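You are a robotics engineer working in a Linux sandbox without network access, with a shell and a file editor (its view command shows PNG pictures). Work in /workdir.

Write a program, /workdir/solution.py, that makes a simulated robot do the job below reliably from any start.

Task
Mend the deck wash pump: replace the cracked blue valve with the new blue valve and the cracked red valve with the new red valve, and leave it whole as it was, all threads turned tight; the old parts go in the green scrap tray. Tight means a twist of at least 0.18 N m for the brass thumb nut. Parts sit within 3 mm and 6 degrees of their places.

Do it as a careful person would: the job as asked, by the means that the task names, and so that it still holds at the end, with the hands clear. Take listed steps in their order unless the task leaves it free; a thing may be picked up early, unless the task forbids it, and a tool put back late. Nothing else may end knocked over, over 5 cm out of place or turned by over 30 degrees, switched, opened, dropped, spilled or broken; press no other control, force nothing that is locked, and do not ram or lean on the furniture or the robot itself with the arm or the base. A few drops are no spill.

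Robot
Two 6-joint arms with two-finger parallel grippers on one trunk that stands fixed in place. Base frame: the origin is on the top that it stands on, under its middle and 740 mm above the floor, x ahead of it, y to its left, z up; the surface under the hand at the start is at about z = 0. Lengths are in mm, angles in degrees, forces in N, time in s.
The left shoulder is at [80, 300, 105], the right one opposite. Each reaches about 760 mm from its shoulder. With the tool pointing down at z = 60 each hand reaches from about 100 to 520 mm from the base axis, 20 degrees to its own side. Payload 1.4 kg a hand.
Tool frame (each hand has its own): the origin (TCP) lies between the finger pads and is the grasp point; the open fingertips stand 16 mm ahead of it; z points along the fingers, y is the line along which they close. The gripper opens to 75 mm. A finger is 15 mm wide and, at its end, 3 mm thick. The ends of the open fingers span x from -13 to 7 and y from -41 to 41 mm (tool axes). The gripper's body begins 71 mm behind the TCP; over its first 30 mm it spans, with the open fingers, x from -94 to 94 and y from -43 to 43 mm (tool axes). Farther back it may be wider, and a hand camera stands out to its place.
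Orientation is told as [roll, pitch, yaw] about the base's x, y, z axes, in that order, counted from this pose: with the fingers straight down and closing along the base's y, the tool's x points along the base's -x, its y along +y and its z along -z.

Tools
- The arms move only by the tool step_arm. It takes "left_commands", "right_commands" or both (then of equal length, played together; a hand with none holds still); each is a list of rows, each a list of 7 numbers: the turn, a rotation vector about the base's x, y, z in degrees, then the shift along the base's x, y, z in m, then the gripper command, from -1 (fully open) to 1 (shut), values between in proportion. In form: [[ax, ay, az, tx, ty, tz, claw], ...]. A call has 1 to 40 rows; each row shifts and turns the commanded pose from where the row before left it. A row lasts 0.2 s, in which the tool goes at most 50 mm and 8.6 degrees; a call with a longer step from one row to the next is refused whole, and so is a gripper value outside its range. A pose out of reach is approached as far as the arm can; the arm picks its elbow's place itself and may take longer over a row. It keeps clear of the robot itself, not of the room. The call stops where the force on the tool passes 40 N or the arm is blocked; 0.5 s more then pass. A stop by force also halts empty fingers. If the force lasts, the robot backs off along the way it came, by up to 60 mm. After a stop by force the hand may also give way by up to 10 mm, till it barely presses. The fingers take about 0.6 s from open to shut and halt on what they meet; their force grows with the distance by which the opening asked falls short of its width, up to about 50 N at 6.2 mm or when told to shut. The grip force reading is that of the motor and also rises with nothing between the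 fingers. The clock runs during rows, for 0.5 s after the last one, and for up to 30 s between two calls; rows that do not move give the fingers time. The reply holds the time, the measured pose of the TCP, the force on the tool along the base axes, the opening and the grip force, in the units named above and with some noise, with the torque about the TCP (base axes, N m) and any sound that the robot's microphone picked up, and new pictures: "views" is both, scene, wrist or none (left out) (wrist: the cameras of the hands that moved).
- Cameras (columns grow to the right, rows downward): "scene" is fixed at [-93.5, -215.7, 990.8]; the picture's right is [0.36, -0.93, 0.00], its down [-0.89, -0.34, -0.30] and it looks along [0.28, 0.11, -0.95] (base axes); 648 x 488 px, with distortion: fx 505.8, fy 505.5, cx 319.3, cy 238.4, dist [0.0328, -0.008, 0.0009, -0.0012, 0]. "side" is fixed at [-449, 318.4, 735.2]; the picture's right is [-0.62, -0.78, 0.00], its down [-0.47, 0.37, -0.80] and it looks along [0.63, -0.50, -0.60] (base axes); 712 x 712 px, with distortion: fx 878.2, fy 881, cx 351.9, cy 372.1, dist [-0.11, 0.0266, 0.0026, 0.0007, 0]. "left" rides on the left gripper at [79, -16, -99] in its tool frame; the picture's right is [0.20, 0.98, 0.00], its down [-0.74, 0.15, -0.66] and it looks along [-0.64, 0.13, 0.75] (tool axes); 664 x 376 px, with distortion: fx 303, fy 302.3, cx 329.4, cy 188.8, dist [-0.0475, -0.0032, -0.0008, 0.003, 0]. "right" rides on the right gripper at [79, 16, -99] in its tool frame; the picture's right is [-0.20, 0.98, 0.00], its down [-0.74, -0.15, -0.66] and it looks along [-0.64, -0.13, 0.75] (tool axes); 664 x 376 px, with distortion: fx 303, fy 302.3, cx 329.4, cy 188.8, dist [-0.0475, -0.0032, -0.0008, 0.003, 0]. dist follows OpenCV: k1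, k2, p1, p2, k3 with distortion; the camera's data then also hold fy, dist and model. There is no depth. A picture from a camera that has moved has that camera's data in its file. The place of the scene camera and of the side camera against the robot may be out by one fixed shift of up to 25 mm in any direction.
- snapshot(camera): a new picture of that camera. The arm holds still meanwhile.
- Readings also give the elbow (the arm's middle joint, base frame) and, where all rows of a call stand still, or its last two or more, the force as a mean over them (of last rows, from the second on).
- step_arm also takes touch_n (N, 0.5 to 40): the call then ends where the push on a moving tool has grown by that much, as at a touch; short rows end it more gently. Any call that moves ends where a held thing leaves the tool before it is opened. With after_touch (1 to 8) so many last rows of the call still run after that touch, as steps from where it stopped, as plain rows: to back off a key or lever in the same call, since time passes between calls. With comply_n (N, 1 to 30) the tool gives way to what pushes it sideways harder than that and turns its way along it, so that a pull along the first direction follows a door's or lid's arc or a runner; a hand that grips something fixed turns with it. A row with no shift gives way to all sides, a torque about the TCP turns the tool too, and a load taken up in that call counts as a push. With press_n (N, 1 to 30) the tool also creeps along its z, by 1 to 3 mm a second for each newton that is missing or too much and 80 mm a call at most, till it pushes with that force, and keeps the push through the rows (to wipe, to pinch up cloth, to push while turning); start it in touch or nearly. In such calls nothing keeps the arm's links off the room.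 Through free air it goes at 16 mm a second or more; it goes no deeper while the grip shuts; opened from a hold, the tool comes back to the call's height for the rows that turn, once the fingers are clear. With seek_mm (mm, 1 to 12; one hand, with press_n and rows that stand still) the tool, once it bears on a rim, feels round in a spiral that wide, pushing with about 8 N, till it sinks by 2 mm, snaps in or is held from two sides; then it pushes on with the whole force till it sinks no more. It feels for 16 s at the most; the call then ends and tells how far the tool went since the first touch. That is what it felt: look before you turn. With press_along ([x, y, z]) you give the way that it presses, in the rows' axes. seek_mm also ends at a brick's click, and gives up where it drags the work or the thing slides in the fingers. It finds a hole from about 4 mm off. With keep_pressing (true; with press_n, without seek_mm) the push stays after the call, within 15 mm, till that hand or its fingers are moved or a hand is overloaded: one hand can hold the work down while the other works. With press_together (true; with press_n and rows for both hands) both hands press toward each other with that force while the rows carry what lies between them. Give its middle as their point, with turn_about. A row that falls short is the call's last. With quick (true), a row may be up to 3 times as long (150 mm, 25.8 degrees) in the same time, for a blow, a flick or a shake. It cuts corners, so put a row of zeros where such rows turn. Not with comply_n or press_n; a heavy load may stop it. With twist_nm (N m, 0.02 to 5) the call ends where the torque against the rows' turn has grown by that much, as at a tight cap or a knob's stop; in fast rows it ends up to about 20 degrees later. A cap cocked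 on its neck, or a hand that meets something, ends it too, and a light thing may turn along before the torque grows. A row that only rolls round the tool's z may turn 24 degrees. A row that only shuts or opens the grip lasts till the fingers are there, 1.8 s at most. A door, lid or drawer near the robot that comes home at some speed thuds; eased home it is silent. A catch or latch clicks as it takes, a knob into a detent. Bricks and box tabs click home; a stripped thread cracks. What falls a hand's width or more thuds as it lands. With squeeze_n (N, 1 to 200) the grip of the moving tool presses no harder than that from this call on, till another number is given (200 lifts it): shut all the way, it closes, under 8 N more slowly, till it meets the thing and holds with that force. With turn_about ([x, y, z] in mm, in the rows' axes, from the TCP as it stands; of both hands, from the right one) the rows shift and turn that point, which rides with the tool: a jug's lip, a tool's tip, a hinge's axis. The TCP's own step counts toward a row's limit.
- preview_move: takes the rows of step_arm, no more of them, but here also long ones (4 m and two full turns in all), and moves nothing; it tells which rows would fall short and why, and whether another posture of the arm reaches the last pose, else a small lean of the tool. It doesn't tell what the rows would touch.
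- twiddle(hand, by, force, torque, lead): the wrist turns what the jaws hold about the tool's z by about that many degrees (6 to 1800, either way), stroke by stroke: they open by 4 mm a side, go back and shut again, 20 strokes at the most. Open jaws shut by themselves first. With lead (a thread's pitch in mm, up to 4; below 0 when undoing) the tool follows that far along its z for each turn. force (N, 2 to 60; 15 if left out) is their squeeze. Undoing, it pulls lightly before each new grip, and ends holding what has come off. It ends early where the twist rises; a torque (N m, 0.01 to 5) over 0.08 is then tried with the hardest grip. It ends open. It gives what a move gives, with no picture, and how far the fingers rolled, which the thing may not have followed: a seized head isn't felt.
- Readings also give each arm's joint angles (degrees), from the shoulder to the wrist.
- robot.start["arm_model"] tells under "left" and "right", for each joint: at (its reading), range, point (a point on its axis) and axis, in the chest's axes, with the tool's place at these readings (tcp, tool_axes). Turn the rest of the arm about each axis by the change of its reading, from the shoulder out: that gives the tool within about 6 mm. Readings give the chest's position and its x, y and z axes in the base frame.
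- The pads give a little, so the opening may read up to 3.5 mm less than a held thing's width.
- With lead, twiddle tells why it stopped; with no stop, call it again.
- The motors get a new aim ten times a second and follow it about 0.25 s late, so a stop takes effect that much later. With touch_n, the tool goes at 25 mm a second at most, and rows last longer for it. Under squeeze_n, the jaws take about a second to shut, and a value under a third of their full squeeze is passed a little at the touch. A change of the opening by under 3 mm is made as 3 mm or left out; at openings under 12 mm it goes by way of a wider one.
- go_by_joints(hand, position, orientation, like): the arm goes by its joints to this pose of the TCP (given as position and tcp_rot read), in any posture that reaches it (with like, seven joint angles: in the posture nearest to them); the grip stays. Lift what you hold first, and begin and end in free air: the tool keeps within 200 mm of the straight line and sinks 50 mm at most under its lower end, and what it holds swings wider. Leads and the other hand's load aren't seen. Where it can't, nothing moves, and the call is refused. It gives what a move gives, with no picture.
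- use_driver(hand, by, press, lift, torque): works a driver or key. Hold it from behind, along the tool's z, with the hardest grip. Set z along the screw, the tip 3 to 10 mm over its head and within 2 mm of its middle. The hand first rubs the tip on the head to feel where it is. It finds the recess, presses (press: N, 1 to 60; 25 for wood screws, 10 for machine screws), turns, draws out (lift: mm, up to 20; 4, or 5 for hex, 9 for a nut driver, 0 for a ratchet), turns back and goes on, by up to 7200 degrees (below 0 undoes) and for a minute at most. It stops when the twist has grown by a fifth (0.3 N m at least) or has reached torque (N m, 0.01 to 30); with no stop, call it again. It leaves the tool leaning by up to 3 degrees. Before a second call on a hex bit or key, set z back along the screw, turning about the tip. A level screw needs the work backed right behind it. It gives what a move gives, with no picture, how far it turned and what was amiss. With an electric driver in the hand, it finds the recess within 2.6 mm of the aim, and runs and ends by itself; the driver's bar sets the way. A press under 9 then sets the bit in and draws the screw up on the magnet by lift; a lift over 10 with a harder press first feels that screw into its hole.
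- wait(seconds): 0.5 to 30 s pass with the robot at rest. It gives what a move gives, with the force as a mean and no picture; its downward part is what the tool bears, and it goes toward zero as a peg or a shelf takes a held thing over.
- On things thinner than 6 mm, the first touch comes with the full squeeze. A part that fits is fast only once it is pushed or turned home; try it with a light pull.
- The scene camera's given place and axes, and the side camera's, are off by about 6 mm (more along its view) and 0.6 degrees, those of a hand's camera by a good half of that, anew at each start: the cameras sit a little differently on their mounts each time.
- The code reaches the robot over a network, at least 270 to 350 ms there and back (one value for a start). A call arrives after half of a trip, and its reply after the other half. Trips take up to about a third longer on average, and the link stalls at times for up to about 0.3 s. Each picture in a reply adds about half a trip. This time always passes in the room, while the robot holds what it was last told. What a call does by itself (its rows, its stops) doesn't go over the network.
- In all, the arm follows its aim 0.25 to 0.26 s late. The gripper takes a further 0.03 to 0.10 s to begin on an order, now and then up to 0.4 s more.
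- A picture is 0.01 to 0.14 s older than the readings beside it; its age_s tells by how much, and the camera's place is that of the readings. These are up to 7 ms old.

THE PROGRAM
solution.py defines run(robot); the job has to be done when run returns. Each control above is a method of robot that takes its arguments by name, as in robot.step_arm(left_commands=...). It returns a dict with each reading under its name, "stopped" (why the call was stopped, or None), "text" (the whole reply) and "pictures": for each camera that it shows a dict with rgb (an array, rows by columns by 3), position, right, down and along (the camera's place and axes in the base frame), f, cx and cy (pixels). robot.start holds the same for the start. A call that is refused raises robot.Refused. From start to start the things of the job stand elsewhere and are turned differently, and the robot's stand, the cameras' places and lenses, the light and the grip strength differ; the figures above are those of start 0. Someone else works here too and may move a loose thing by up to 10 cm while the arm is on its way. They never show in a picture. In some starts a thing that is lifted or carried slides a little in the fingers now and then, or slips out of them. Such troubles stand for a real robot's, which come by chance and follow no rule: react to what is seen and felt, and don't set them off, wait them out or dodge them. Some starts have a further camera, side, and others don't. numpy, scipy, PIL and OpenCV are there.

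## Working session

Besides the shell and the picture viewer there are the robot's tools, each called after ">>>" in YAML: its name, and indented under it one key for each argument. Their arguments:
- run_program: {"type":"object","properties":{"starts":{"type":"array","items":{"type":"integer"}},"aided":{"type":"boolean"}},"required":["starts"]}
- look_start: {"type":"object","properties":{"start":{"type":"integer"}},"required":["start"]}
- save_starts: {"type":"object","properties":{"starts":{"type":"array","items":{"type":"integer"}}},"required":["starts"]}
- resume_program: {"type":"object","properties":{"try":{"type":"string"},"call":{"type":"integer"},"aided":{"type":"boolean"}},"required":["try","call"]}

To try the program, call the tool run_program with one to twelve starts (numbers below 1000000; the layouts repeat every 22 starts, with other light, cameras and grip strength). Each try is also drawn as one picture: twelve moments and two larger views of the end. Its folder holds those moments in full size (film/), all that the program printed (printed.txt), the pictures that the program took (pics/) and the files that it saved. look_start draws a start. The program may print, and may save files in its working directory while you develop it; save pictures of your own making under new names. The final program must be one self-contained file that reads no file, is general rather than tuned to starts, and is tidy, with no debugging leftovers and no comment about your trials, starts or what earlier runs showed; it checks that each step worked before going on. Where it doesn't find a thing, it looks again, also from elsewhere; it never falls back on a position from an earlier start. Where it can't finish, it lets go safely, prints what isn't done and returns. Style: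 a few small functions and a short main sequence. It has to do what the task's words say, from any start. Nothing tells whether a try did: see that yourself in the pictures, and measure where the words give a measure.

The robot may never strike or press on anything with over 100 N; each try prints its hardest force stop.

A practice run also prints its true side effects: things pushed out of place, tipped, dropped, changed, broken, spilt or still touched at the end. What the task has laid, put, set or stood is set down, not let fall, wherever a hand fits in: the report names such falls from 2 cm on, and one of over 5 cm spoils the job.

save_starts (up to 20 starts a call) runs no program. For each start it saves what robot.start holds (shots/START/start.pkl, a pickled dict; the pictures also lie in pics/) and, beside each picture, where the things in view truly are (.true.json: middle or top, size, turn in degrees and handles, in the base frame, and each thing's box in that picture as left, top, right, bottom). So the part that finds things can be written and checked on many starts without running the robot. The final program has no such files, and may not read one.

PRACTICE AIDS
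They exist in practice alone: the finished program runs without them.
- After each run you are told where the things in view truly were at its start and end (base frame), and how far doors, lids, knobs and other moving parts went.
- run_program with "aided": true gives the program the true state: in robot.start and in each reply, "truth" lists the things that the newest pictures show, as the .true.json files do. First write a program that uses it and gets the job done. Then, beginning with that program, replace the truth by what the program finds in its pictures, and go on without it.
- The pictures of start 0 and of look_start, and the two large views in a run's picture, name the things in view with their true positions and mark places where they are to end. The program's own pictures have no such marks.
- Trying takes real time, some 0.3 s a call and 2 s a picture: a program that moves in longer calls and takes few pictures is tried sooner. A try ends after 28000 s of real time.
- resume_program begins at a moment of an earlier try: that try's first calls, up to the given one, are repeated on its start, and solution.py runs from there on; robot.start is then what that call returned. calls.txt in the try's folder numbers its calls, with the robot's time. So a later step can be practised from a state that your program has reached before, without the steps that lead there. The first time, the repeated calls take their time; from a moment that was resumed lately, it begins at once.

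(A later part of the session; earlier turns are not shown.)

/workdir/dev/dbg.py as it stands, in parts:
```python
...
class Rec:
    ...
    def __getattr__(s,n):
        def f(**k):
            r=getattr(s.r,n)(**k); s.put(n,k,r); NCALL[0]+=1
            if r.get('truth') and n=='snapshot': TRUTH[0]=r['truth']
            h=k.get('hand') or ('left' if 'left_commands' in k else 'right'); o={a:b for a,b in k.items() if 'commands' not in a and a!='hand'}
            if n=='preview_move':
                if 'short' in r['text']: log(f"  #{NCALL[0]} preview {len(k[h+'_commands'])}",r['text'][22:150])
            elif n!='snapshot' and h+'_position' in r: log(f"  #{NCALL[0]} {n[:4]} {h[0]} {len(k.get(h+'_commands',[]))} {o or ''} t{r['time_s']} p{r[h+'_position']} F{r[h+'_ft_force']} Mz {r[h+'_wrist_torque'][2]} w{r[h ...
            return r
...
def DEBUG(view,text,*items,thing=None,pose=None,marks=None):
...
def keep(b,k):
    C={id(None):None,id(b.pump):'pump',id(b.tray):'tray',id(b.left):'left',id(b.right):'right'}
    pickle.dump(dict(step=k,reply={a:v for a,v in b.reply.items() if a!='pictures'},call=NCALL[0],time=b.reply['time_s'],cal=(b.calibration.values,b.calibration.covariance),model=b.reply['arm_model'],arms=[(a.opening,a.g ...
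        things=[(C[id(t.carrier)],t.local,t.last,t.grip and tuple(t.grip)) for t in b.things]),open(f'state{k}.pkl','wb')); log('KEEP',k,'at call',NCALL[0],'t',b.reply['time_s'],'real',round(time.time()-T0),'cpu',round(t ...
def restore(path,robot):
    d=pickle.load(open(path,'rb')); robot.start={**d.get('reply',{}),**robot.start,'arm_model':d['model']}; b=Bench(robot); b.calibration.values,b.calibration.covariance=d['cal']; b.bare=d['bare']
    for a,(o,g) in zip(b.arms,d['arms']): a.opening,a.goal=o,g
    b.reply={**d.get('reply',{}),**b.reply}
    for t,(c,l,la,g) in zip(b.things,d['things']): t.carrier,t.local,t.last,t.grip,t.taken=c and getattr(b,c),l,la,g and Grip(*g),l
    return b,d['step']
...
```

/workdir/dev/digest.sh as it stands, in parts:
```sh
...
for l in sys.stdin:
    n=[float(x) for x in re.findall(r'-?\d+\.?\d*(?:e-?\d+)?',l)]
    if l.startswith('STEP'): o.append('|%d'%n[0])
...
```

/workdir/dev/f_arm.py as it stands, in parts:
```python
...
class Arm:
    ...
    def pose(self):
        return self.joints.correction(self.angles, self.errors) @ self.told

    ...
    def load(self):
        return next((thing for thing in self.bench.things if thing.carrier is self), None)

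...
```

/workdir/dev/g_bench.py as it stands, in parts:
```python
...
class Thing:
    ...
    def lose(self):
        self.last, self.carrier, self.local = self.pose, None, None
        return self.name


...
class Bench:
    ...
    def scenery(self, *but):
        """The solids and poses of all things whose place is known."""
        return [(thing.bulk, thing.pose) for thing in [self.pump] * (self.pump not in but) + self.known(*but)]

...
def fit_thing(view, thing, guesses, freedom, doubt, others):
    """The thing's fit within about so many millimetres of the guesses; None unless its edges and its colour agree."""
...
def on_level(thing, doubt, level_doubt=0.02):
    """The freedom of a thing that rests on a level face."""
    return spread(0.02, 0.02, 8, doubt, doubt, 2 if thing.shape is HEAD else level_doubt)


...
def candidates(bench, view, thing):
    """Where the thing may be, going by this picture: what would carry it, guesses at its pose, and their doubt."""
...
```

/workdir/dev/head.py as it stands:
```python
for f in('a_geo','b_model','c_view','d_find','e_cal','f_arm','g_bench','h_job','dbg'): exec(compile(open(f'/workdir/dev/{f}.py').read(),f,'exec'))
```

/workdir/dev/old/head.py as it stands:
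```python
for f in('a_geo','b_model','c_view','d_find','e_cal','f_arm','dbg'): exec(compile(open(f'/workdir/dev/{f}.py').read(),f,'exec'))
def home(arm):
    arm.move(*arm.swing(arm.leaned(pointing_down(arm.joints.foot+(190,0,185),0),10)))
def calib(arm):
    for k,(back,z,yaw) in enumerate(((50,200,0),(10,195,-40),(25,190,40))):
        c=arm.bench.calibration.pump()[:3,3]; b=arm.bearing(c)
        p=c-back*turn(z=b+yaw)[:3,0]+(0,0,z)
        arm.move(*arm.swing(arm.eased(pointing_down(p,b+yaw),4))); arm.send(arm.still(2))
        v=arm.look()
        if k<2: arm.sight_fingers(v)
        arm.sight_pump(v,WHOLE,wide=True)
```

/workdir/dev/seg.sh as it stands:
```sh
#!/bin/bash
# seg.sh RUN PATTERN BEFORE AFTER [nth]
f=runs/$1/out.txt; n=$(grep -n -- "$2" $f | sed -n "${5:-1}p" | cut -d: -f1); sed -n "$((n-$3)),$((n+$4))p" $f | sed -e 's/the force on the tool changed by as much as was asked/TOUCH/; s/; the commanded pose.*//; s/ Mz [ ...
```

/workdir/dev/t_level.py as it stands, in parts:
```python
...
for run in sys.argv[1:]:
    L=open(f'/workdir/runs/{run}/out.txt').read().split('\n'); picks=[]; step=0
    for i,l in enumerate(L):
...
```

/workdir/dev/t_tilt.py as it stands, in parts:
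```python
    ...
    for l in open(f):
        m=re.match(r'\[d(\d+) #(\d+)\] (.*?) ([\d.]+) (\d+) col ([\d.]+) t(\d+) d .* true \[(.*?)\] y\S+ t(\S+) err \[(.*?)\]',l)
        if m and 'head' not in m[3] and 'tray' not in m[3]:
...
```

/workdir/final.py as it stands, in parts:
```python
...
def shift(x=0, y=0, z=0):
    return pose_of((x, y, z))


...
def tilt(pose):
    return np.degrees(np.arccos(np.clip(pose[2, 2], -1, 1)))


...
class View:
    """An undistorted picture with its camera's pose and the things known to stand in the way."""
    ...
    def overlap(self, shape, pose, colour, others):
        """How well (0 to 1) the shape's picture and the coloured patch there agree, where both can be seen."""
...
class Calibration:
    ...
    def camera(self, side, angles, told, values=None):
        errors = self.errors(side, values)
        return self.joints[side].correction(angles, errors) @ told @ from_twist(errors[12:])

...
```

>>> run_program:
  starts: [0,1,4,5,7,9]
  aided: true

```text
start 0: the program ran to its end; ended at 690 s after 327 calls; force stops 0; side effects: none; picture: runs/030_start0/film.png
truly, at the start (base frame, mm): deck wash pump middle [199.0, -50.0, 65.0], turned -107.0 degrees; new blue valve middle [1.0, -126.0, 13.0], turned -89.0 degrees; new red valve middle [63.0, -74.0, 13.0], turned -58.0 degrees; black pump head middle [201.0, -50.0, 120.0], turned -107.0 degrees; brass thumb nut middle [218.0, 5.0, 130.0], turned -107.0 degrees; brass thumb nut middle [184.0, -106.0, 130.0], turned -107.0 degrees; green scrap tray top [241.0, -246.0, 4.0], turned 109.0 degrees; green scrap tray middle [241.0, -246.0, 13.0], turned -71.0 degrees; pump leaflet middle [467.0, -85.0, 133.0], turned -75.0 degrees; brown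 plug middle [342.0, -523.0, 7.0], turned 0.0 degrees; purple plug middle [256.0, -523.0, 7.0], turned 0.0 degrees; orange plug middle [299.0, -547.0, 7.0], turned 0.0 degrees; grey plug middle [213.0, -547.0, 7.0], turned 0.0 degrees
truly, at the end (base frame, mm): deck wash pump middle [199.0, -50.0, 65.0], turned -107.0 degrees; new blue valve middle [1.0, -126.0, 13.0], turned -89.0 degrees; new red valve middle [63.0, -74.0, 13.0], turned -58.0 degrees; black pump head middle [201.0, -50.0, 121.0], turned -106.0 degrees; brass thumb nut middle [218.0, 5.0, 130.0], turned -107.0 degrees; brass thumb nut middle [371.0, -343.0, 8.0], turned 11.0 degrees; green scrap tray top [241.0, -246.0, 4.0], turned 109.0 degrees; green scrap tray middle [241.0, -246.0, 13.0], turned -71.0 degrees; purple plug middle [256.0, -523.0, 7.0], turned 0.0 degrees; grey plug middle [213.0, -547.0, 7.0], turned 0.0 degrees; brown plug middle [342.0, -523.0, 7.0], turned 0.0 degrees; orange plug middle [299.0, -547.0, 7.0], turned 0.0 degrees; pump leaflet middle [469.0, -84.0, 133.0], turned -74.0 degrees
FAILED step 4 ile "dbg", line 51, in take
  File "h_job", line 170, in fetch
  File "h_job", line 70, in pick
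<run_path>.Trouble: the thumb nut is not where it was

start 1: the program ran to its end; ended at 1062 s after 552 calls; force stops 0; side effects: none; picture: runs/030_start1/film.png
truly, at the start (base frame, mm): deck wash pump middle [164.0, -21.0, 65.0], turned -89.0 degrees; new blue valve middle [55.0, -108.0, 13.0], turned -88.0 degrees; new red valve middle [166.0, -163.0, 13.0], turned -82.0 degrees; black pump head middle [166.0, -21.0, 120.0], turned -89.0 degrees; brass thumb nut middle [165.0, 37.0, 130.0], turned -89.0 degrees; brass thumb nut middle [168.0, -79.0, 130.0], turned -89.0 degrees; green scrap tray top [203.0, -257.0, 4.0], turned 86.0 degrees; green scrap tray middle [203.0, -257.0, 13.0], turned -94.0 degrees; brown plug middle [342.0, -523.0, 7.0], turned 0.0 degrees; purple plug middle [256.0, -523.0, 7.0], turned 0.0 degrees; orange plug middle [299.0, -547.0, 7.0], turned 0.0 degrees; pump leaflet middle [497.0, -9.0, 133.0], turned -94.0 degrees; grey plug middle [213.0, -547.0, 7.0], turned 0.0 degrees
truly, at the end (base frame, mm): deck wash pump middle [163.0, -21.0, 65.0], turned -90.0 degrees; new blue valve middle [55.0, -108.0, 13.0], turned -88.0 degrees; new red valve middle [166.0, -163.0, 13.0], turned -82.0 degrees; black pump head middle [166.0, -21.0, 121.0], turned -89.0 degrees; brass thumb nut middle [165.0, 37.0, 130.0], turned -90.0 degrees; brass thumb nut middle [437.0, -359.0, 13.0], turned 108.0 degrees; green scrap tray top [203.0, -257.0, 4.0], turned 86.0 degrees; green scrap tray middle [203.0, -257.0, 13.0], turned -94.0 degrees; purple plug middle [256.0, -523.0, 7.0], turned 0.0 degrees; grey plug middle [213.0, -547.0, 7.0], turned 0.0 degrees; brown plug middle [342.0, -523.0, 7.0], turned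 0.0 degrees; orange plug middle [299.0, -547.0, 7.0], turned 0.0 degrees; pump leaflet middle [497.0, -9.0, 133.0], turned -94.0 degrees
FAILED step 5  line 51, in take
  File "h_job", line 164, in fetch
  File "g_bench", line 316, in locate
<run_path>.OutOfReach: the thumb nut is nowhere to be seen

start 4: the program ran to its end; ended at 1547 s after 775 calls; force stops 0; side effects: none; picture: runs/030_start4/film.png
truly, at the start (base frame, mm): deck wash pump middle [168.0, -39.0, 65.0], turned -84.0 degrees; new blue valve middle [176.0, -230.0, 13.0], turned -76.0 degrees; new red valve middle [127.0, -169.0, 13.0], turned -83.0 degrees; black pump head middle [170.0, -39.0, 120.0], turned -84.0 degrees; brass thumb nut middle [165.0, 19.0, 130.0], turned -84.0 degrees; brass thumb nut middle [176.0, -96.0, 130.0], turned -84.0 degrees; green scrap tray top [296.0, -231.0, 4.0], turned 86.0 degrees; green scrap tray middle [296.0, -231.0, 13.0], turned -94.0 degrees; brown plug middle [342.0, -523.0, 7.0], turned 0.0 degrees; purple plug middle [256.0, -523.0, 7.0], turned 0.0 degrees; orange plug middle [299.0, -547.0, 7.0], turned 0.0 degrees; pump leaflet middle [501.0, -89.0, 133.0], turned -99.0 degrees; grey plug middle [213.0, -547.0, 7.0], turned 0.0 degrees
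truly, at the end (base frame, mm): deck wash pump middle [167.0, -40.0, 65.0], turned -85.0 degrees; new blue valve middle [300.0, -210.0, 14.0], turned -49.0 degrees; new red valve middle [127.0, -169.0, 13.0], turned -83.0 degrees; black pump head middle [170.0, -39.0, 121.0], turned -85.0 degrees; brass thumb nut middle [164.0, 18.0, 130.0], turned -85.0 degrees; brass thumb nut middle [292.0, -112.0, 8.0], turned -56.0 degrees; green scrap tray top [296.0, -231.0, 4.0], turned 86.0 degrees; green scrap tray middle [296.0, -231.0, 13.0], turned -94.0 degrees; purple plug middle [256.0, -523.0, 7.0], turned 0.0 degrees; grey plug middle [213.0, -547.0, 7.0], turned 0.0 degrees; brown plug middle [342.0, -523.0, 7.0], turned 0.0 degrees; orange plug middle [299.0, -547.0, 7.0], turned 0.0 degrees; pump leaflet middle [501.0, -89.0, 133.0], turned -99.0 degrees
FAILED step 8 line 401, in persist
  File "dbg", line 55, in drop
  File "g_bench", line 335, in free_spots
<run_path>.Trouble: there is no free place on the table

start 5: the program ran to its end; ended at 612 s after 308 calls; force stops 0; side effects: none; picture: runs/030_start5/film.png
truly, at the start (base frame, mm): deck wash pump middle [159.0, 18.0, 65.0], turned -108.0 degrees; new blue valve middle [51.0, -96.0, 13.0], turned -57.0 degrees; new red valve middle [100.0, -109.0, 13.0], turned -71.0 degrees; black pump head middle [161.0, 17.0, 120.0], turned -108.0 degrees; brass thumb nut middle [179.0, 72.0, 130.0], turned -108.0 degrees; brass thumb nut middle [143.0, -38.0, 130.0], turned -108.0 degrees; green scrap tray top [227.0, -192.0, 4.0], turned 86.0 degrees; green scrap tray middle [227.0, -192.0, 13.0], turned -94.0 degrees; brown plug middle [342.0, -523.0, 7.0], turned 0.0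 degrees; pump leaflet middle [446.0, 58.0, 133.0], turned -87.0 degrees; purple plug middle [256.0, -523.0, 7.0], turned 0.0 degrees; orange plug middle [299.0, -547.0, 7.0], turned 0.0 degrees; grey plug middle [213.0, -547.0, 7.0], turned 0.0 degrees
truly, at the end (base frame, mm): deck wash pump middle [159.0, 18.0, 65.0], turned -108.0 degrees; new blue valve middle [51.0, -96.0, 13.0], turned -57.0 degrees; new red valve middle [100.0, -109.0, 13.0], turned -71.0 degrees; black pump head middle [162.0, 17.0, 121.0], turned -108.0 degrees; brass thumb nut middle [179.0, 72.0, 130.0], turned -108.0 degrees; brass thumb nut middle [355.0, -22.0, 9.0], turned -15.0 degrees; green scrap tray top [227.0, -192.0, 4.0], turned 86.0 degrees; green scrap tray middle [227.0, -192.0, 13.0], turned -94.0 degrees; purple plug middle [256.0, -523.0, 7.0], turned 0.0 degrees; grey plug middle [213.0, -547.0, 7.0], turned 0.0 degrees; brown plug middle [342.0, -523.0, 7.0], turned 0.0 degrees; orange plug middle [299.0, -547.0, 7.0], turned 0.0 degrees; pump leaflet middle [455.0, 61.0, 133.0], turned -85.0 degrees
FAILED step 5  fetch
  File "h_job", line 64, in pick
  File "f_arm", line 277, in approach
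<run_path>.OutOfReach: the right hand finds no way in for the thumb nut

start 7: the program ran to its end; ended at 2306 s after 1125 calls; force stops 0; side effects: none; picture: runs/030_start7/film.png
truly, at the start (base frame, mm): deck wash pump middle [159.0, -32.0, 65.0], turned -96.0 degrees; new blue valve middle [10.0, -167.0, 13.0], turned -105.0 degrees; new red valve middle [95.0, -164.0, 13.0], turned -67.0 degrees; black pump head middle [162.0, -32.0, 120.0], turned -96.0 degrees; brass thumb nut middle [168.0, 26.0, 130.0], turned -96.0 degrees; brass thumb nut middle [156.0, -90.0, 130.0], turned -96.0 degrees; green scrap tray top [217.0, -227.0, 4.0], turned 70.0 degrees; green scrap tray middle [217.0, -227.0, 13.0], turned -110.0 degrees; brown plug middle [342.0, -523.0, 7.0], turned 0.0 degrees; purple plug middle [256.0, -523.0, 7.0], turned 0.0 degrees; orange plug middle [299.0, -547.0, 7.0], turned 0.0 degrees; pump leaflet middle [445.0, -44.0, 133.0], turned -87.0 degrees; grey plug middle [213.0, -547.0, 7.0], turned 0.0 degrees
truly, at the end (base frame, mm): deck wash pump middle [159.0, -32.0, 65.0], turned -96.0 degrees; new blue valve middle [280.0, -122.0, 13.0], turned 44.0 degrees; new red valve middle [95.0, -164.0, 13.0], turned -67.0 degrees; black pump head middle [162.0, -32.0, 121.0], turned -95.0 degrees; brass thumb nut middle [168.0, 26.0, 130.0], turned -96.0 degrees; brass thumb nut middle [299.0, -340.0, 8.0], turned -51.0 degrees; green scrap tray top [217.0, -227.0, 4.0], turned 70.0 degrees; green scrap tray middle [217.0, -227.0, 13.0], turned -110.0 degrees; purple plug middle [256.0, -523.0, 7.0], turned 0.0 degrees; grey plug middle [213.0, -547.0, 7.0], turned 0.0 degrees; brown plug middle [342.0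, -523.0, 7.0], turned 0.0 degrees; orange plug middle [299.0, -547.0, 7.0], turned 0.0 degrees; pump leaflet middle [445.0, -44.0, 133.0], turned -87.0 degrees
FAILED step 8 le "dbg", line 54, in drop
  File "dbg", line 51, in take
  File "h_job", line 171, in fetch
<run_path>.Trouble: the new blue valve will not stand up

start 9: the program ran to its end; ended at 2360 s after 1166 calls; force stops 0; side effects: none; picture: runs/030_start9/film.png
truly, at the start (base frame, mm): deck wash pump middle [162.0, -13.0, 65.0], turned -93.0 degrees; new blue valve middle [6.0, -154.0, 13.0], turned -103.0 degrees; new red valve middle [118.0, -123.0, 13.0], turned -70.0 degrees; black pump head middle [165.0, -13.0, 120.0], turned -93.0 degrees; brass thumb nut middle [167.0, 45.0, 130.0], turned -93.0 degrees; brass thumb nut middle [162.0, -71.0, 130.0], turned -93.0 degrees; green scrap tray top [217.0, -203.0, 4.0], turned 108.0 degrees; green scrap tray middle [217.0, -203.0, 13.0], turned -72.0 degrees; brown plug middle [292.0, -523.0, 7.0], turned 0.0 degrees; pump leaflet middle [455.0, 53.0, 133.0], turned -95.0 degrees; orange plug middle [249.0, -547.0, 7.0], turned 0.0 degrees; purple plug middle [206.0, -523.0, 7.0], turned 0.0 degrees; grey plug middle [163.0, -547.0, 7.0], turned 0.0 degrees
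truly, at the end (base frame, mm): deck wash pump middle [161.0, -14.0, 65.0], turned -94.0 degrees; new blue valve middle [383.0, -320.0, 13.0], turned 57.0 degrees; new red valve middle [118.0, -123.0, 13.0], turned -70.0 degrees; black pump head middle [164.0, -13.0, 121.0], turned -93.0 degrees; brass thumb nut middle [167.0, 44.0, 130.0], turned -94.0 degrees; brass thumb nut middle [300.0, -310.0, 8.0], turned 54.0 degrees; green scrap tray top [217.0, -203.0, 4.0], turned 108.0 degrees; green scrap tray middle [217.0, -203.0, 13.0], turned -72.0 degrees; purple plug middle [206.0, -523.0, 7.0], turned 0.0 degrees; brown plug middle [292.0, -523.0, 7.0], turned 0.0 degrees; orange plug middle [249.0, -547.0, 7.0], turned 0.0 degrees; grey plug middle [163.0, -547.0, 7.0], turned 0.0 degrees; pump leaflet middle [455.0, 53.0, 133.0], turned -95.0 degrees
FAILED step 8 le "dbg", line 54, in drop
  File "dbg", line 51, in take
  File "h_job", line 171, in fetch
<run_path>.Trouble: the new blue valve will not stand up
```

```bash
cd /workdir; cat > dev/story.py <<'EOF'
import sys,re
# story.py RUN [from_step to_step]: the true state of the handled thing, with events
f=sys.argv[1]; a,b=(int(x) for x in sys.argv[2:4]) if len(sys.argv)>2 else (0,99); o=[]; last=None; step=0; lastbel=None
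for l in open(f'runs/{f}/out.txt'):
    n=[float(x) for x in re.findall(r'-?\d+\.?\d*(?:e-?\d+)?',l)]
    if l.startswith('STEP'): step=int(n[0])
    if not a<=step<=b: continue
    m=re.match(r'\[d(\d+) #(\d+)\] (.*?) ([\d.]+) (\d+) col ([\d.]+) t(\d+) d .* true \[(.*?)\] y(\S+) t(\S+) err \[(.*?)\]',l)
    if l.startswith('STEP'): o.append('\n|%d'%n[0])
    elif l.startswith('DROP'): o.append('DROP')
    elif m:
        t=[round(float(x)) for x in m[8].split(',')]+[round(float(m[10]))]
        if t[2]<40 and (last is None or max(abs(x-y) for x,y in zip(t,last))>5): o.append('[d%s %d,%d t%d]'%(m[1],t[0],t[1],t[3])); last=t
    elif l.startswith('level'): o.append('L%s%.1f'%('' if 'True' in l else '?',n[0]))
    elif l.startswith('grasp'): o.append('G<%d,%d>'%(n[6],n[7]))
    elif l.startswith('set'): o.append('S%.1f@%d'%(n[2],n[3]))
    elif l.startswith('TROUBLE'):
        s='!'+re.sub(r'the |thumb nut|new blue valve|new red valve|pump head|is ','',l[8:].strip()).strip()[:32]+'!'
        if o and o[-1].startswith(s): o[-1]+='+'
        else: o.append(s)
print('==',f,' '.join(o))
EOF
for s in 0 1 4 5 7 9; do python dev/story.py 030_start$s 3 20; done
```

```text
== 030_start0 
|3 [d026 343,-169 t0] L2.3 G<0,0> DROP 
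|4 [d031 381,-163 t139] !not where it was!+++ L4.2 G<24,0> !has left fingers! [d092 317,-136 t180] L0.1 G<45,0> S-6.2@100 [d112 350,-319 t90] L1.4 G<-12,0> S-5.5@29 [d133 371,-343 t0] !not where it was! L?-4.5 !fingers do not feel  where it se! !not where it was! L?-4.3 !fingers do not feel  where it se! !not where it was!++
== 030_start1 
|3 [d023 312,-288 t0] L2.2 G<0,0> DROP 
|4 [d028 363,-317 t180] !not where it was!+ L-0.3 G<45,0> !has left fingers! [d070 344,-305 t180] L0.1 G<45,0> S-6.0@100 [d090 324,-238 t90] L1.3 G<-34,0> !has left fingers! L0.3 G<-34,0> S-3.3@9 [d130 343,-295 t0] L1.4 G<0,0> DROP 
|5 [d150 437,-359 t90] !nowhere to be seen!+ !not where it was!++++++ !nowhere to be seen!++
== 030_start4 
|3 [d023 301,-112 t0] L2.5 G<0,0> DROP 
|4 [d028 300,-66 t0] !not where it was! [d045 260,-119 t0] !not where it was! L-0.4 G<-24,0> [d070 260,-119 t0] S-2.6@110 [d073 343,-101 t0] !not where it was!+ L1.2 G<0,0> DROP 
|5 [d105 394,-74 t90] !not where it was!+++ L0.3 G<-34,0> S-2.8@9 [d155 328,-108 t0] !not where it was!+ L0.8 G<0,0> DROP 
|6 [d187 352,-58 t0] !not where it was!+ L0.8 G<0,0> 
|7 S-2.5@0 [d225 292,-112 t0] 
|8 [d230 176,-230 t0] L0.1 G<0,0> !there no free place on table!+++++++++++
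== 030_start5 
|3 [d024 261,-72 t0] L2.9 G<0,0> DROP 
|4 [d029 289,-22 t180] L2.5 G<45,0> S-7.9@100 [d049 311,-94 t90] L2.8 G<-24,0> [d067 311,-94 t90] S-2.0@20 [d070 264,-71 t0] L2.5 G<0,0> DROP 
|5 [d090 345,-34 t40] L18.2 !fingers do not feel  where it se! L10.0 !fingers do not feel  where it se! L15.1 !fingers do not feel  where it se! L7.1 G<-12,16> !stopped in row 1 (right hand): h! [d162 355,-22 t15] !there no room for thgrasp on! !right hand finds no way in for! !left hand finds no way in for! !right hand finds no way in for! !left hand finds no way in for! !right hand finds no way in for! !left hand finds no way in for! !right hand finds no way in for!
== 030_start7 
|3 [d024 321,-300 t0] L1.0 G<0,0> DROP 
|4 [d029 344,-288 t90] L1.0 G<24,-7> S-2.8@30 !not where it was! [d051 330,-343 t0] L1.2 G<0,0> DROP 
|5 [d070 383,-290 t180] L-0.2 G<45,0> S-1.3@100 [d090 306,-341 t90] L1.9 G<-12,0> S-0.6@29 [d111 343,-313 t0] L0.9 G<0,0> DROP 
|6 [d131 398,-320 t0] L1.0 G<0,0> 
|7 [d149 300,-340 t1] S-1.9@0 [d151 299,-340 t0] 
|8 [d156 10,-167 t0] L-0.1 G<-12,0> S-3.3@0 [d161 380,-320 t0] L-1.2 G<0,0> S-4.0@0 L-0.9 G<0,0> S-3.9@0 !will not stand up! L-1.3 G<0,0> S-3.6@0 L-0.8 G<0,0> S-3.9@0 L-0.5 G<0,0> S-3.5@0 !will not stand up! L?-1.4 !fingers do not feel  where it se! L?-1.9 !fingers do not feel  where it se! L-1.8 G<0,0> S-1.5@0 [d233 282,-121 t0] L-1.1 G<0,0> S-2.8@0 L-0.8 G<0,0> S-2.6@0 !will not stand up! [d287 304,-210 t0] !not where it was! L-1.5 G<12,0> S-4.2@0 [d308 279,-123 t0] L-0.8 G<0,0> S-2.5@0 L-1.0 G<0,0> S-2.8@0 !will not stand up! L-1.0 G<0,0> S-2.7@0 L-1.2 G<0,0> S-2.4@0 L-1.2 G<0,0> S-2.7@0 !will not stand up! L-1.1 G<0,0> S-2.2@0 L-1.0 G<0,0> S-2.9@0 L-1.1 G<0,0> S-3.0@0 !will not stand up! L-1.3 G<0,0> S-2.9@0 L-1.1 G<0,0> S-2.9@0 L-1.1 G<0,0> S-2.5@0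 !will not stand up! L-1.0 G<0,0> S-2.3@0 L-1.3 G<0,0> S-2.7@0 L-1.2 G<0,0> S-2.9@0 !will not stand up! L-1.2 G<0,0> S-2.4@0 L-0.8 G<0,0> S-2.5@0 L-0.8 G<0,0> S-2.4@0 !will not stand up!
== 030_start9 
|3 [d024 312,-301 t0] L1.2 G<0,0> DROP 
|4 [d029 319,-300 t0] L1.1 G<0,0> DROP 
|5 [d048 329,-359 t180] L2.0 G<45,0> !has left fingers! [d068 304,-318 t180] L0.5 G<45,0> S-0.1@100 [d088 348,-281 t90] L0.1 G<12,0> S0.5@39 !not where it was! [d111 341,-283 t0] L1.9 G<0,0> DROP 
|6 [d130 388,-310 t0] L1.0 G<0,0> 
|7 [d148 301,-311 t0] S-0.7@0 [d150 300,-310 t0] 
|8 [d155 6,-154 t0] L-0.3 G<0,0> S-1.5@0 [d160 340,-240 t0] L-0.3 G<0,0> S-1.5@0 L-0.5 G<0,0> S-1.4@0 !will not stand up! L-0.7 G<12,0> S-2.0@0 [d178 379,-300 t0] L-0.9 G<0,0> S-1.4@0 [d184 342,-239 t0] L-0.6 G<0,0> S-1.1@0 !will not stand up! L-0.6 G<0,0> S-1.3@0 L-0.4 G<0,0> S-1.1@0 L-0.7 G<0,0> S-1.0@0 !will not stand up! L-0.1 G<0,0> !has left fingers! [d214 305,-235 t110] L1.6 G<35,0> S-2.4@39 [d242 379,-319 t0] !not where it was! L-1.3 G<12,0> S-1.9@0 [d280 342,-240 t0] L-0.5 G<0,0> !has left fingers! [d313 381,-235 t110] L2.8 G<-12,-8> [d335 382,-235 t109] S-0.6@50 [d337 363,-304 t0] L0.0 G<0,0> S-1.6@0 [d370 381,-300 t0] L-0.5 G<12,0> S-1.9@0 !will not stand up! L-0.6 G<12,0> S-2.1@0 L-0.4 G<0,0> S-1.5@0 L-0.5 G<12,0> S-1.9@0 !will not stand up! L-0.5 G<0,0> S-1.4@0 L-0.8 G<12,0> !has left fingers! L-0.4 G<12,0> S-0.8@0 [d601 340,-240 t0] L-2.0 G<12,0> S-2.3@0 L-1.1 G<12,0> S-3.2@0 !will not stand up! L-0.8 G<12,0> !has left fingers! [d695 366,-265 t110] L2.3 G<-24,0> [d717 366,-265 t110] S0.3@39 [d719 369,-324 t0] L-0.8 G<0,0> S-1.7@0 [d752 381,-320 t0] L-0.7 G<0,0> S-1.8@0 !will not stand up!
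```

```bash
cd /workdir; f() { grep -vE "step [rl]|wait|bare| col 0\.[0-3]" | sed -e 's/thumb nut//; s/d \[.*\] true/true/' | cut -c1-110; }; W=190 bash dev/seg.sh 030_start0 "^STEP 4" 0 75 | f | head -42
```

```text
STEP 4 drop 
[d031 #117]  0.34 10 col 0.85 t0 true [381.0, -163.0, 15.0] y98 t139 err [ 2.1 -2.8 -7.4]
[d032 #117]  0.55 16 col 0.82 t45 true [381.0, -163.0, 15.0] y98 t139 err [ 3.  -2.6 -4.3]
[d033 #117]  0.37 12 col 0.81 t90 true [381.0, -163.0, 15.0] y98 t139 err [ 3.7 -2.8 -1.5]
[d034 #117]  0.23 10 col 0.86 t180 true [381.0, -163.0, 15.0] y98 t139 err [ 7.6 -3.4 -7.3]
[d036 #123]  0.25 18 col 0.89 t0 true [381.0, -163.0, 15.0] y98 t139 err [-1.3 -0.8 -7.4]
[d037 #123]  0.40 26 col 0.87 t45 true [381.0, -163.0, 15.0] y98 t139 err [-1.3 -1.2 -4.3]
[d038 #123]  0.25 19 col 0.83 t90 true [381.0, -163.0, 15.0] y98 t139 err [-1.4 -2.8 -1.5]
[d039 #123]  0.21 22 col 0.61 t180 true [381.0, -163.0, 15.0] y98 t139 err [-2.6 -1.9 -7.4]
[d040 #123]  0.49 34 col 0.90 t45 true [381.0, -163.0, 15.0] y98 t139 err [ 1.2 -1.8 -6.8]
[d042 #126]  0.23 18 col 0.88 t0 true [381.0, -163.0, 15.0] y98 t139 err [-3.5  0.4 -7.4]
[d043 #126]  0.28 22 col 0.84 t45 true [381.0, -163.0, 15.0] y98 t139 err [-3.2  1.8 -4.3]
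[d044 #126]  0.27 22 col 0.84 t90 true [381.0, -163.0, 15.0] y98 t139 err [-3.6 -0.9 -1.5]
[d045 #126]  0.21 21 col 0.61 t180 true [381.0, -163.0, 15.0] y98 t139 err [-3.9 -0.3 -7.4]
[d046 #126]  0.28 22 col 0.86 t45 true [381.0, -163.0, 15.0] y98 t139 err [-1.4  1.6 -5.8]
TROUBLE the  is not where it was
[d048 #133]  0.28 20 col 0.86 t0 true [381.0, -163.0, 15.0] y98 t139 err [-2.1 -1.8 -7.4]
[d049 #133]  0.37 25 col 0.85 t45 true [381.0, -163.0, 15.0] y98 t139 err [-2.4 -1.6 -4.3]
[d050 #133]  0.29 21 col 0.84 t90 true [381.0, -163.0, 15.0] y98 t139 err [-2.5 -1.9 -1.5]
[d051 #133]  0.14 15 col 0.62 t180 true [381.0, -163.0, 15.0] y98 t139 err [-3.4 -1.9 -7.4]
[d052 #133]  0.47 30 col 0.89 t45 true [381.0, -163.0, 15.0] y98 t139 err [-1.5 -0.2 -6.5]
[d054 #138]  0.21 17 col 0.75 t0 true [380.0, -162.0, 15.0] y98 t138 err [-1.9 -2.1 -7.4]
[d055 #138]  0.31 24 col 0.73 t45 true [380.0, -162.0, 15.0] y98 t138 err [-0.9 -3.9 -4.3]
[d056 #138]  0.24 19 col 0.73 t90 true [380.0, -162.0, 15.0] y98 t138 err [-5.5 -4.  -1.5]
[d057 #138]  0.17 17 col 0.75 t180 true [380.0, -162.0, 15.0] y98 t138 err [ 1.9  3.3 -7.3]
[d058 #138]  0.41 31 col 0.81 t45 true [380.0, -162.0, 15.0] y98 t138 err [ 1.2 -0.3 -8.3]
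TROUBLE the  is not where it was
[d060 #145]  0.23 19 col 0.87 t0 true [380.0, -162.0, 15.0] y98 t138 err [-2.3  0.5 -7.4]
[d061 #145]  0.26 22 col 0.83 t45 true [380.0, -162.0, 15.0] y98 t138 err [-2.3  2.4 -4.3]
[d062 #145]  0.23 19 col 0.86 t90 true [380.0, -162.0, 15.0] y98 t138 err [-2.8 -0.6 -1.5]
[d063 #145]  0.13 13 col 0.84 t180 true [380.0, -162.0, 15.0] y98 t138 err [ 5.5 -0.4 -7.3]
[d064 #145]  0.35 28 col 0.89 t45 true [380.0, -162.0, 15.0] y98 t138 err [ 1.9  1.6 -7.6]
[d066 #148]  0.19 16 col 0.77 t0 true [380.0, -162.0, 15.0] y98 t138 err [-0.8  1.  -7.4]
[d067 #148]  0.24 21 col 0.84 t45 true [380.0, -162.0, 15.0] y98 t138 err [-5.6  0.5 -4.3]
[d068 #148]  0.23 29 col 0.72 t90 true [380.0, -162.0, 15.0] y98 t138 err [-6.2  1.  -1.5]
[d069 #148]  0.22 20 col 0.78 t180 true [380.0, -162.0, 15.0] y98 t138 err [ 7.6 -0.3 -7.3]
[d070 #148]  0.25 31 col 0.91 t90 true [380.0, -162.0, 15.0] y98 t138 err [-3.   1.3 -6.1]
TROUBLE the  is not where it was
[d072 #155]  0.25 18 col 0.88 t0 true [380.0, -162.0, 15.0] y98 t138 err [-1.7  0.6 -7.4]
[d073 #155]  0.44 31 col 0.86 t45 true [380.0, -162.0, 15.0] y98 t138 err [-1.3  1.1 -4.3]
[d074 #155]  0.18 19 col 0.86 t90 true [380.0, -162.0, 15.0] y98 t138 err [-8.   0.5 -1.5]
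```

```bash
cd /workdir; f() { grep -vE "wait|bare| col 0\.[0-3]" | sed -e 's/thumb nut//; s/d \[.*\] true/true/; s/true \[.*\] y[-0-9]*//' | cut -c1-120; }; W=190 bash dev/seg.sh 030_start0 "d133 " 0 58 | f | head -52
```

```text
[d133 #236]  0.24 23 col 0.55 t0  t0 err [-16.2  -7.1  -0.4]
[d134 #236]  0.12 12 col 0.52 t45  t0 err [-17.1  -8.8   2.7]
[d135 #236]  0.25 29 col 0.41 t90  t0 err [-22.5  -3.9   5.5]
[d137 #236]  0.50 44 col 0.67 t0  t0 err [-5.7 -1.4 -3.6]
  #237 step r 16  t504.6 p[369.7, -341.8, 150.1] F[-0.6, 1.0, -1.4] w46.2 
  #239 step r 14  t512.3 p[363.4, -345.5, 122.4] F[0.9, -1.2, 1.6] w42.3 
  #240 step r 4 {'touch_n': 10} t514.4 p[363.1, -344.1, 95.3] F[0.0, -0.3, 0.5] w42.3 
  #241 step r 2 {'touch_n': 10} t515.7 p[363.5, -344.2, 94.1] F[-1.1, 0.2, -0.6] w42.3 
  #242 step r 2 {'touch_n': 10} t516.9 p[363.8, -345.5, 93.8] F[-1.6, 0.1, 0.4] w42.3 
[d139 #243]  0.44 27 col 0.82 t0  t0 err [-4.3  0.9 -0.4]
[d140 #243]  0.29 17 col 0.89 t45  t0 err [-5.6 -0.2  2.7]
[d141 #243]  0.18 13 col 0.81 t90  t0 err [-8.1  4.2  5.5]
[d142 #243]  0.30 27 col 0.91 t180  t0 err [-2.2 -0.9 -0.3]
[d143 #243]  0.56 35 col 0.88 t0  t0 err [-3.3  0.  -3.2]
  #245 step r 6 {'touch_n': 10} t522.5 p[366.9, -344.6, 41.1] F[-0.3, -0.2, -0.3] w42.3 
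  #246 step r 2 {'touch_n': 10} t523.9 p[366.9, -344.3, 40.6] F[-0.9, 0.1, -0.5] w42.3 
[d145 #247]  0.25 19 col 0.88 t0  t0 err [-4.3  2.5 -0.4]
[d146 #247]  0.23 18 col 0.84 t45  t0 err [-2.7  2.2  2.7]
[d147 #247]  0.17 17 col 0.89 t90  t0 err [-8.8  5.2  5.5]
[d148 #247]  0.30 33 col 0.95 t180  t0 err [-1.9  0.  -0.3]
[d149 #247]  0.30 34 col 0.94 t180  t0 err [-2.1  0.2 -0. ]
TROUBLE the  is not where it was
  #248 step r 1  t527.0 p[367.0, -344.3, 40.6] F[-1.7, 0.5, -0.1] w42.3 
  #249 step r 6  t529.0 p[367.9, -344.7, 79.4] F[0.9, 0.4, -0.2] w42.3 
  #251 step r 12  t533.4 p[362.4, -346.8, 154.9] F[0.4, 0.0, 0.1] w46.2 
  #252 step r 10 {'touch_n': 10} t538.4 p[365.3, -347.2, 56.2] F[0.6, 0.4, 1.8] w46.2 
[d151 #253]  0.25 22 col 0.75 t0  t0 err [-11.5  -3.6  -0.4]
[d152 #253]  0.16 16 col 0.74 t45  t0 err [-17.9  -4.1   2.7]
[d153 #253]  0.16 20 col 0.64 t90  t0 err [-17.2  -8.8   5.5]
[d154 #253]  0.28 28 col 0.81 t180  t0 err [-1.3  0.1 -0.3]
[d155 #253]  0.26 26 col 0.81 t180  t0 err [-3.1 -0.6  0.7]
  #255 step r 3 {'touch_n': 10} t542.3 p[365.4, -349.0, 44.9] F[0.1, 0.6, 1.2] w46.2 
  #256 step r 2 {'touch_n': 10} t543.6 p[363.8, -348.3, 42.7] F[0.2, -0.1, 0.6] w46.2 
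[d157 #257]  0.24 21 col 0.61 t0  t0 err [-13.7  -4.8  -0.3]
[d158 #257]  0.18 21 col 0.51 t45  t0 err [-21.6  -7.4   2.7]
[d159 #257]  0.22 23 col 0.45 t90  t0 err [-19.1 -12.6   5.5]
[d160 #257]  0.33 31 col 0.64 t180  t0 err [-0.5  0.4 -0.3]
[d161 #257]  0.31 29 col 0.64 t180  t0 err [-2.5 -0.9  0.6]
  #259 step r 2 {'touch_n': 10} t547.2 p[365.4, -347.0, 42.5] F[-1.3, 0.2, 0.3] w46.2 
  #260 step r 2 {'touch_n': 10} t548.5 p[365.3, -348.6, 42.0] F[0.2, 0.4, -0.4] w46.2 
  #261 step r 13 {'touch_n': 6} t552.0 p[364.6, -349.2, 14.9] F[-2.7, 0.3, 4.3] w46.2 
level False -4.534190413496777 [-0.08 -0.28  0.16  6.68  0.18  5.39]
TROUBLE the fingers do not feel the  where it seems to be
  #262 step r 1  t553.1 p[364.6, -349.2, 14.9] F[-2.6, 0.2, 3.2] w46.2 
  #263 step r 7  t555.5 p[364.4, -349.7, 53.6] F[0.3, 0.3, -0.3] w46.2 
  #264 step r 1  t556.9 p[364.6, -349.8, 53.8] F[-0.1, -0.7, -1.1] w75.0 
  #267 step r 14  t562.1 p[225.7, -328.9, 194.4] F[-1.0, -0.4, -0.7] w75.0 
[d164 #268]  0.64 20 col 0.82 t0  t0 err [-4.3 -4.3 -0.4]
[d165 #268]  0.55 17 col 0.82 t45  t0 err [-4.8 -4.7  2.7]
[d166 #268]  0.54 18 col 0.84 t90  t0 err [-4.1 -4.7  5.5]
[d167 #268]  0.40 19 col 0.86 t180  t0 err [ 1.  -5.5 -0.3]
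  #270 step r 10  t570.1 p[361.3, -345.1, 156.7] F[-0.5, 1.0, -1.3] w42.0 
```

```bash
cd /workdir; cat dev/t_plan.py; cat dev/t_level2.py; cat dev/lib.py | head -40
```

```text
"""t_plan.py RUN:STEP:COLOUR[:x:y] ...: the first grasps that pick would try"""
import os,sys,glob,re; os.makedirs('/tmp/off',exist_ok=True); os.chdir('/tmp/off'); exec(open('/workdir/dev/head.py').read())
for a in sys.argv[1:]:
  run,step,col,*xy=a.split(':'); st=pickle.load(open(f'/workdir/runs/{run}/log.pkl','rb'))[2]; B,_=restore(f'/workdir/runs/{run}/state{step}.pkl',type('R',(),{'start':st})())
  v=B.new[col=='red']
  if xy: v.put(shift(*map(float,xy)))
  arm=B.right; out=[]; t=time.time()
  def travel(q,then):
    g=arm.gaps(np.array(then),21,v).min(0); T=arm.joints.bent(then[-1],arm.errors)
    out.append(f'[{g[-5:].min():.0f}/{g[-10:-5].min():.0f}/{g[1:-10].min():.0f} y{heading(-T[:,0]):.0f} l{np.degrees(np.arcsin(-T[2,0])):.0f} s{np.degrees(np.arcsin(-T[2,1])):.0f} x{apply(inv(T),v.middle+7.5*UP)[0]:.0f}]')
    if len(out)==1: out[0]+=f' {time.time()-t:.0f}s'
    if len(out)>4: raise Trouble
  arm.travel=travel
  try: pick(arm,v,B.pump.pose@v.home)
  except Trouble: print(a[4:],v.pose[:2,3].round(),*out)
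import os,sys,glob,re; os.makedirs('/tmp/off',exist_ok=True); os.chdir('/tmp/off'); exec(open('/workdir/dev/head.py').read()); DEBUG=lambda *a,**k:None
for p in [p for p in pickle.load(open('/workdir/cases/level.dat','rb')) if all('picture' in v for v in p['views'])]:
    nut='nut' in p['name']; th=Thing(p['name'],NUT_KIND if nut else VALVE_KIND,'brass' if nut else p['name'].split()[1]); rays=[]; zs=[]
    for v in p['views']:
        view=View(v['picture']); view.camera=v['camera']; view.blockers=[(fingers(round(v['width'])),v['tool']),(POLE,np.eye(4))]
        P=shift(*v['est']-th.height/2*UP); f=fit_thing(view,th,[P@turn(z=y) for y in th.yaws],on_level(th,10),3,[])
        if not f: zs.append(99); continue
        eye=view.camera[:3,3]; c=apply(f.pose,th.height/2*UP); d=(c-eye)/-(c-eye)[2]; rays.append((eye,d/norm(d)))
        g=fit_thing(view,th,[shift(*d*k)@f.pose for k in(-6,-3,0,3,6)],spread(.02,.02,8,20,20,10),0,[]); zs.append(g.pose[2,3] if g else 99)
    def tri(R):
        A=sum(np.eye(3)-np.outer(d,d) for e,d in R); return np.linalg.solve(A,sum((np.eye(3)-np.outer(d,d))@e for e,d in R))[2]-th.height/2
    print(p['run'][-2:],p['name'][-10:],'lean %3.0f'%np.degrees(np.arcsin(-v['tool'][2,0]))," felt %.1f"%p['level'],'size',np.round(zs,1),'tri %.1f %.1f'%(tri(rays[:2]),tri(rays)),'' if p['ok'] else 'FAIL')
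import numpy as np, pickle, cv2
from scipy.spatial.transform import Rotation as Rot
np.set_printoptions(precision=2,suppress=True,linewidth=160)
R0=np.diag([-1.,1,-1])
BASE={'left':np.array([60,300.]),'right':np.array([60,-300.])}
def ori(yaw,lean,az=None):
    az=yaw if az is None else az
    return (Rot.from_euler('z',az,degrees=True)*Rot.from_euler('y',-lean,degrees=True)*Rot.from_euler('z',yaw-az,degrees=True)).as_matrix()@R0
def azim(s,p): d=np.array(p[:2])-BASE[s]; return np.degrees(np.arctan2(d[1],d[0]))
class Rec:
    """Records every reply."""
    def __init__(s,robot): s.r=robot; s.start=robot.start; s.Refused=robot.Refused; s.f=open('log.pkl','wb'); s.put('start',{},robot.start)
    def put(s,n,k,r): pickle.dump((n,k,r),s.f); s.f.flush()
    def __getattr__(s,n):
        def f(**k):
            r=getattr(s.r,n)(**k); s.put(n,k,r); return r
        return f
def load(run):
    import glob
    f=open(glob.glob(f'/workdir/runs/{run}*/log.pkl' if '_' not in run else f'/workdir/runs/{run}/log.pkl')[0],'rb'); out=[]
    while True:
        try: out.append(pickle.load(f))
        except EOFError: return out
def pose(r,s): return np.array(r[s+'_position']), Rot.from_euler('xyz',r[s+'_tcp_rot'],degrees=True).as_matrix()@R0
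def extra(r): return ' | '.join(l for l in r['text'].split('\n') if not l.startswith(('left_','right_','chest','time_s')) and 'allow a turn' not in l)
class X:
    def __init__(s,robot):
        s.robot=Rec(robot); s.last=robot.start; s.cmd={h:pose(s.last,h) for h in BASE}; s.claw={h:-1 for h in BASE}
    def show(s,h,r,tag=''):
        s.last=r; a,b=pose(r,h); p,R=s.cmd[h]
        print(tag,h,'t',r['time_s'],'at',a,'err',a-p,Rot.from_matrix(b@R.T).as_rotvec(degrees=True).round(1),'q',r[h+'_joint angles'],'F',r[h+'_ft_force'],'M',r[h+'_wrist_torque'],'w',r[h+'_grip_width'],r[h+'_grip_force'],r['stopped'],extra(r))
    def go(s,h,p,R=None,views='none',claw=None,step=30,still=0,**k):
        p0,Ra=s.cmd[h]; p=np.array(p,float); R=Ra if R is None else R
        if claw is not None: s.claw[h]=claw
        rv=Rot.from_matrix(R@Ra.T).as_rotvec(degrees=True)
        n=int(max(1,np.ceil(np.linalg.norm(p-p0)/step),np.ceil(np.linalg.norm(rv)/8)))
        rows=[[*(rv/n),*((p-p0)/n/1000),s.claw[h]]]*n+[[0]*6+[s.claw[h]]]*still
        r=s.robot.step_arm(**{h+'_commands':[[float(x) for x in w] for w in rows]},views=views,**k); s.cmd[h]=(p,R)
        s.show(h,r); return r
    def sync(s,h): s.cmd[h]=pose(s.last,h)
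```

```bash
cd /workdir; cat > dev/t_disc.py <<'EOF'
"""t_disc.py OUT RUN...: per-tilt fits for logged discover pictures"""
import os,sys,glob,re; os.makedirs('/tmp/off',exist_ok=True); os.chdir('/tmp/off'); exec(open('/workdir/dev/head.py').read()); DEBUG=lambda *a,**k:None
out=[]
for run in sys.argv[2:]:
    want={}
    for l in open(f'/workdir/runs/{run}/out.txt'):
        m=re.match(r'\[d(\d+) #(\d+)\] (.*?) ([\d.]+) (\d+) col ([\d.]+) t(\d+) d .* true \[(.*?)\] y\S+ t(\S+) err \[(.*?)\]',l)
        if m and int(m[7]) in(90,110) and float(m[6])>.4 and np.hypot(*np.array(m[10].split(),float)[:2])<30: want[int(m[2])]=(m[3],np.array(m[8].split(','),float),float(m[9]),m[1])
    keys=sorted(want); keys=keys if len(keys)<45 else [keys[i] for i in np.linspace(0,len(keys)-1,45).astype(int)]
    states=sorted((pickle.load(open(f,'rb'))['call'],f) for f in glob.glob(f'/workdir/runs/{run}/state*.pkl')); f=open(f'/workdir/runs/{run}/log.pkl','rb'); st=pickle.load(f)[2]; reply=dict(st); n=0
    while keys:
        name,k,r=pickle.load(f); n+=1; reply.update(r)
        if n!=keys[0]: continue
        keys.pop(0); nm,c,t,d=want[n]
        if c[2]>20 or name!='snapshot' or min(abs(t-a) for a in(0,45,90,110,180))>8: continue
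        B,_=restore([s for cc,s in states if cc<=n][-1],type('R',(),{'start':st})()); B.reply.update(reply); arm=getattr(B,k['camera']); view=aim(arm,View(r['pictures'][arm.side]))
        th=B.nuts[1] if 'nut' in nm else next(x for x in B.things if x.name==nm); th.put(shift(*c[:2])); th.lose(); B.bare[:]=True; res={}
        for carrier,g,doubt in candidates(B,view,th):
            if carrier is B.pump or norm(g[0][:2,3]-c[:2])>40 or g[0][2,3]>40: continue
            for z in(.02,2.5):
                fit=fit_thing(view,th,g,on_level(th,min(2*doubt,10),z),doubt,B.scenery(th))
                if fit: res.setdefault(z,[]).append((round(tilt(fit.pose)),fit.share,fit.amount,view.overlap(th.shape,fit.pose,th.colour,B.scenery(th)),fit.pose[2,3]-g[0][2,3]))
        out.append((run,d,nm,t,norm(view.camera[:3,3]-c),res))
pickle.dump(out,open(sys.argv[1],'wb')); print(len(out))
EOF
(time python dev/t_disc.py /tmp/disc1.pkl 030_start0 030_start1 030_start4 030_start5 023_start50 029_start81) 2>&1 | tail -5 & (python dev/t_disc.py /tmp/disc2.pkl 030_start7 030_start9 029_start57 029_start74 029_start87 029_start50 023_start57) 2>&1 | tail -3; wait
cat > dev/t_disc2.py <<'EOF'
import pickle,numpy as np,collections
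C=pickle.load(open('/tmp/disc1.pkl','rb'))+pickle.load(open('/tmp/disc2.pkl','rb'))
print(collections.Counter((c[2].split()[-1],int(round(c[3],-1))) for c in C))
for z in(.02,2.5):
  for a in(0,.5,1,2):
    for w in((0,) if z<1 else (0,.01,.02)):
      bad=[]
      for run,d,nm,t,dist,res in C:
        if z in res:
            b=max(res[z],key=lambda e:e[1]*e[2]**a*np.exp(-w*e[4]**2))
            if abs(b[0]-t)>25: bad.append(f'{run[:3]}_{run[9:]}:{d}{nm[-3:]}{t:.0f}>{b[0]}@{dist:.0f}')
      print(z,a,w,sum(z in c[5] for c in C),len(bad),*bad[:7]*(len(bad)<10))
EOF
python dev/t_disc2.py
```

```text
127

real	8m45.373s
user	8m34.942s
sys	0m0.416s
125
Counter({('valve', 0): 83, ('nut', 0): 67, ('nut', 180): 40, ('nut', 90): 34, ('valve', 110): 16, ('nut', 40): 12})
0.02 0 0 249 24
0.02 0.5 0 249 18
0.02 1 0 249 18
0.02 2 0 249 16
2.5 0 0 250 18
2.5 0 0.01 250 15
2.5 0 0.02 250 18
2.5 0.5 0 250 13
2.5 0.5 0.01 250 13
2.5 0.5 0.02 250 11
2.5 1 0 250 7 030_4:047nut0>90@112 030_5:042nut180>0@142 029_81:178lve0>180@314 029_57:092lve0>180@166 029_74:055lve0>180@301 029_74:081lve0>180@172 029_87:142lve0>180@328
2.5 1 0.01 250 7 030_0:183nut0>180@145 030_4:047nut0>90@112 029_81:178lve0>180@314 029_57:092lve0>180@166 029_74:055lve0>180@301 029_74:081lve0>180@172 029_87:142lve0>180@328
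2.5 1 0.02 250 6 030_0:183nut0>180@145 030_4:047nut0>90@112 029_81:178lve0>180@314 029_74:055lve0>180@301 029_74:081lve0>180@172 029_87:142lve0>180@328
2.5 2 0 250 3 030_4:047nut0>90@112 030_5:042nut180>0@142 029_87:142lve0>180@328
2.5 2 0.01 250 3 030_0:183nut0>180@145 030_4:047nut0>90@112 029_87:142lve0>180@328
2.5 2 0.02 250 3 030_0:183nut0>180@145 030_4:047nut0>90@112 029_87:142lve0>180@328
```

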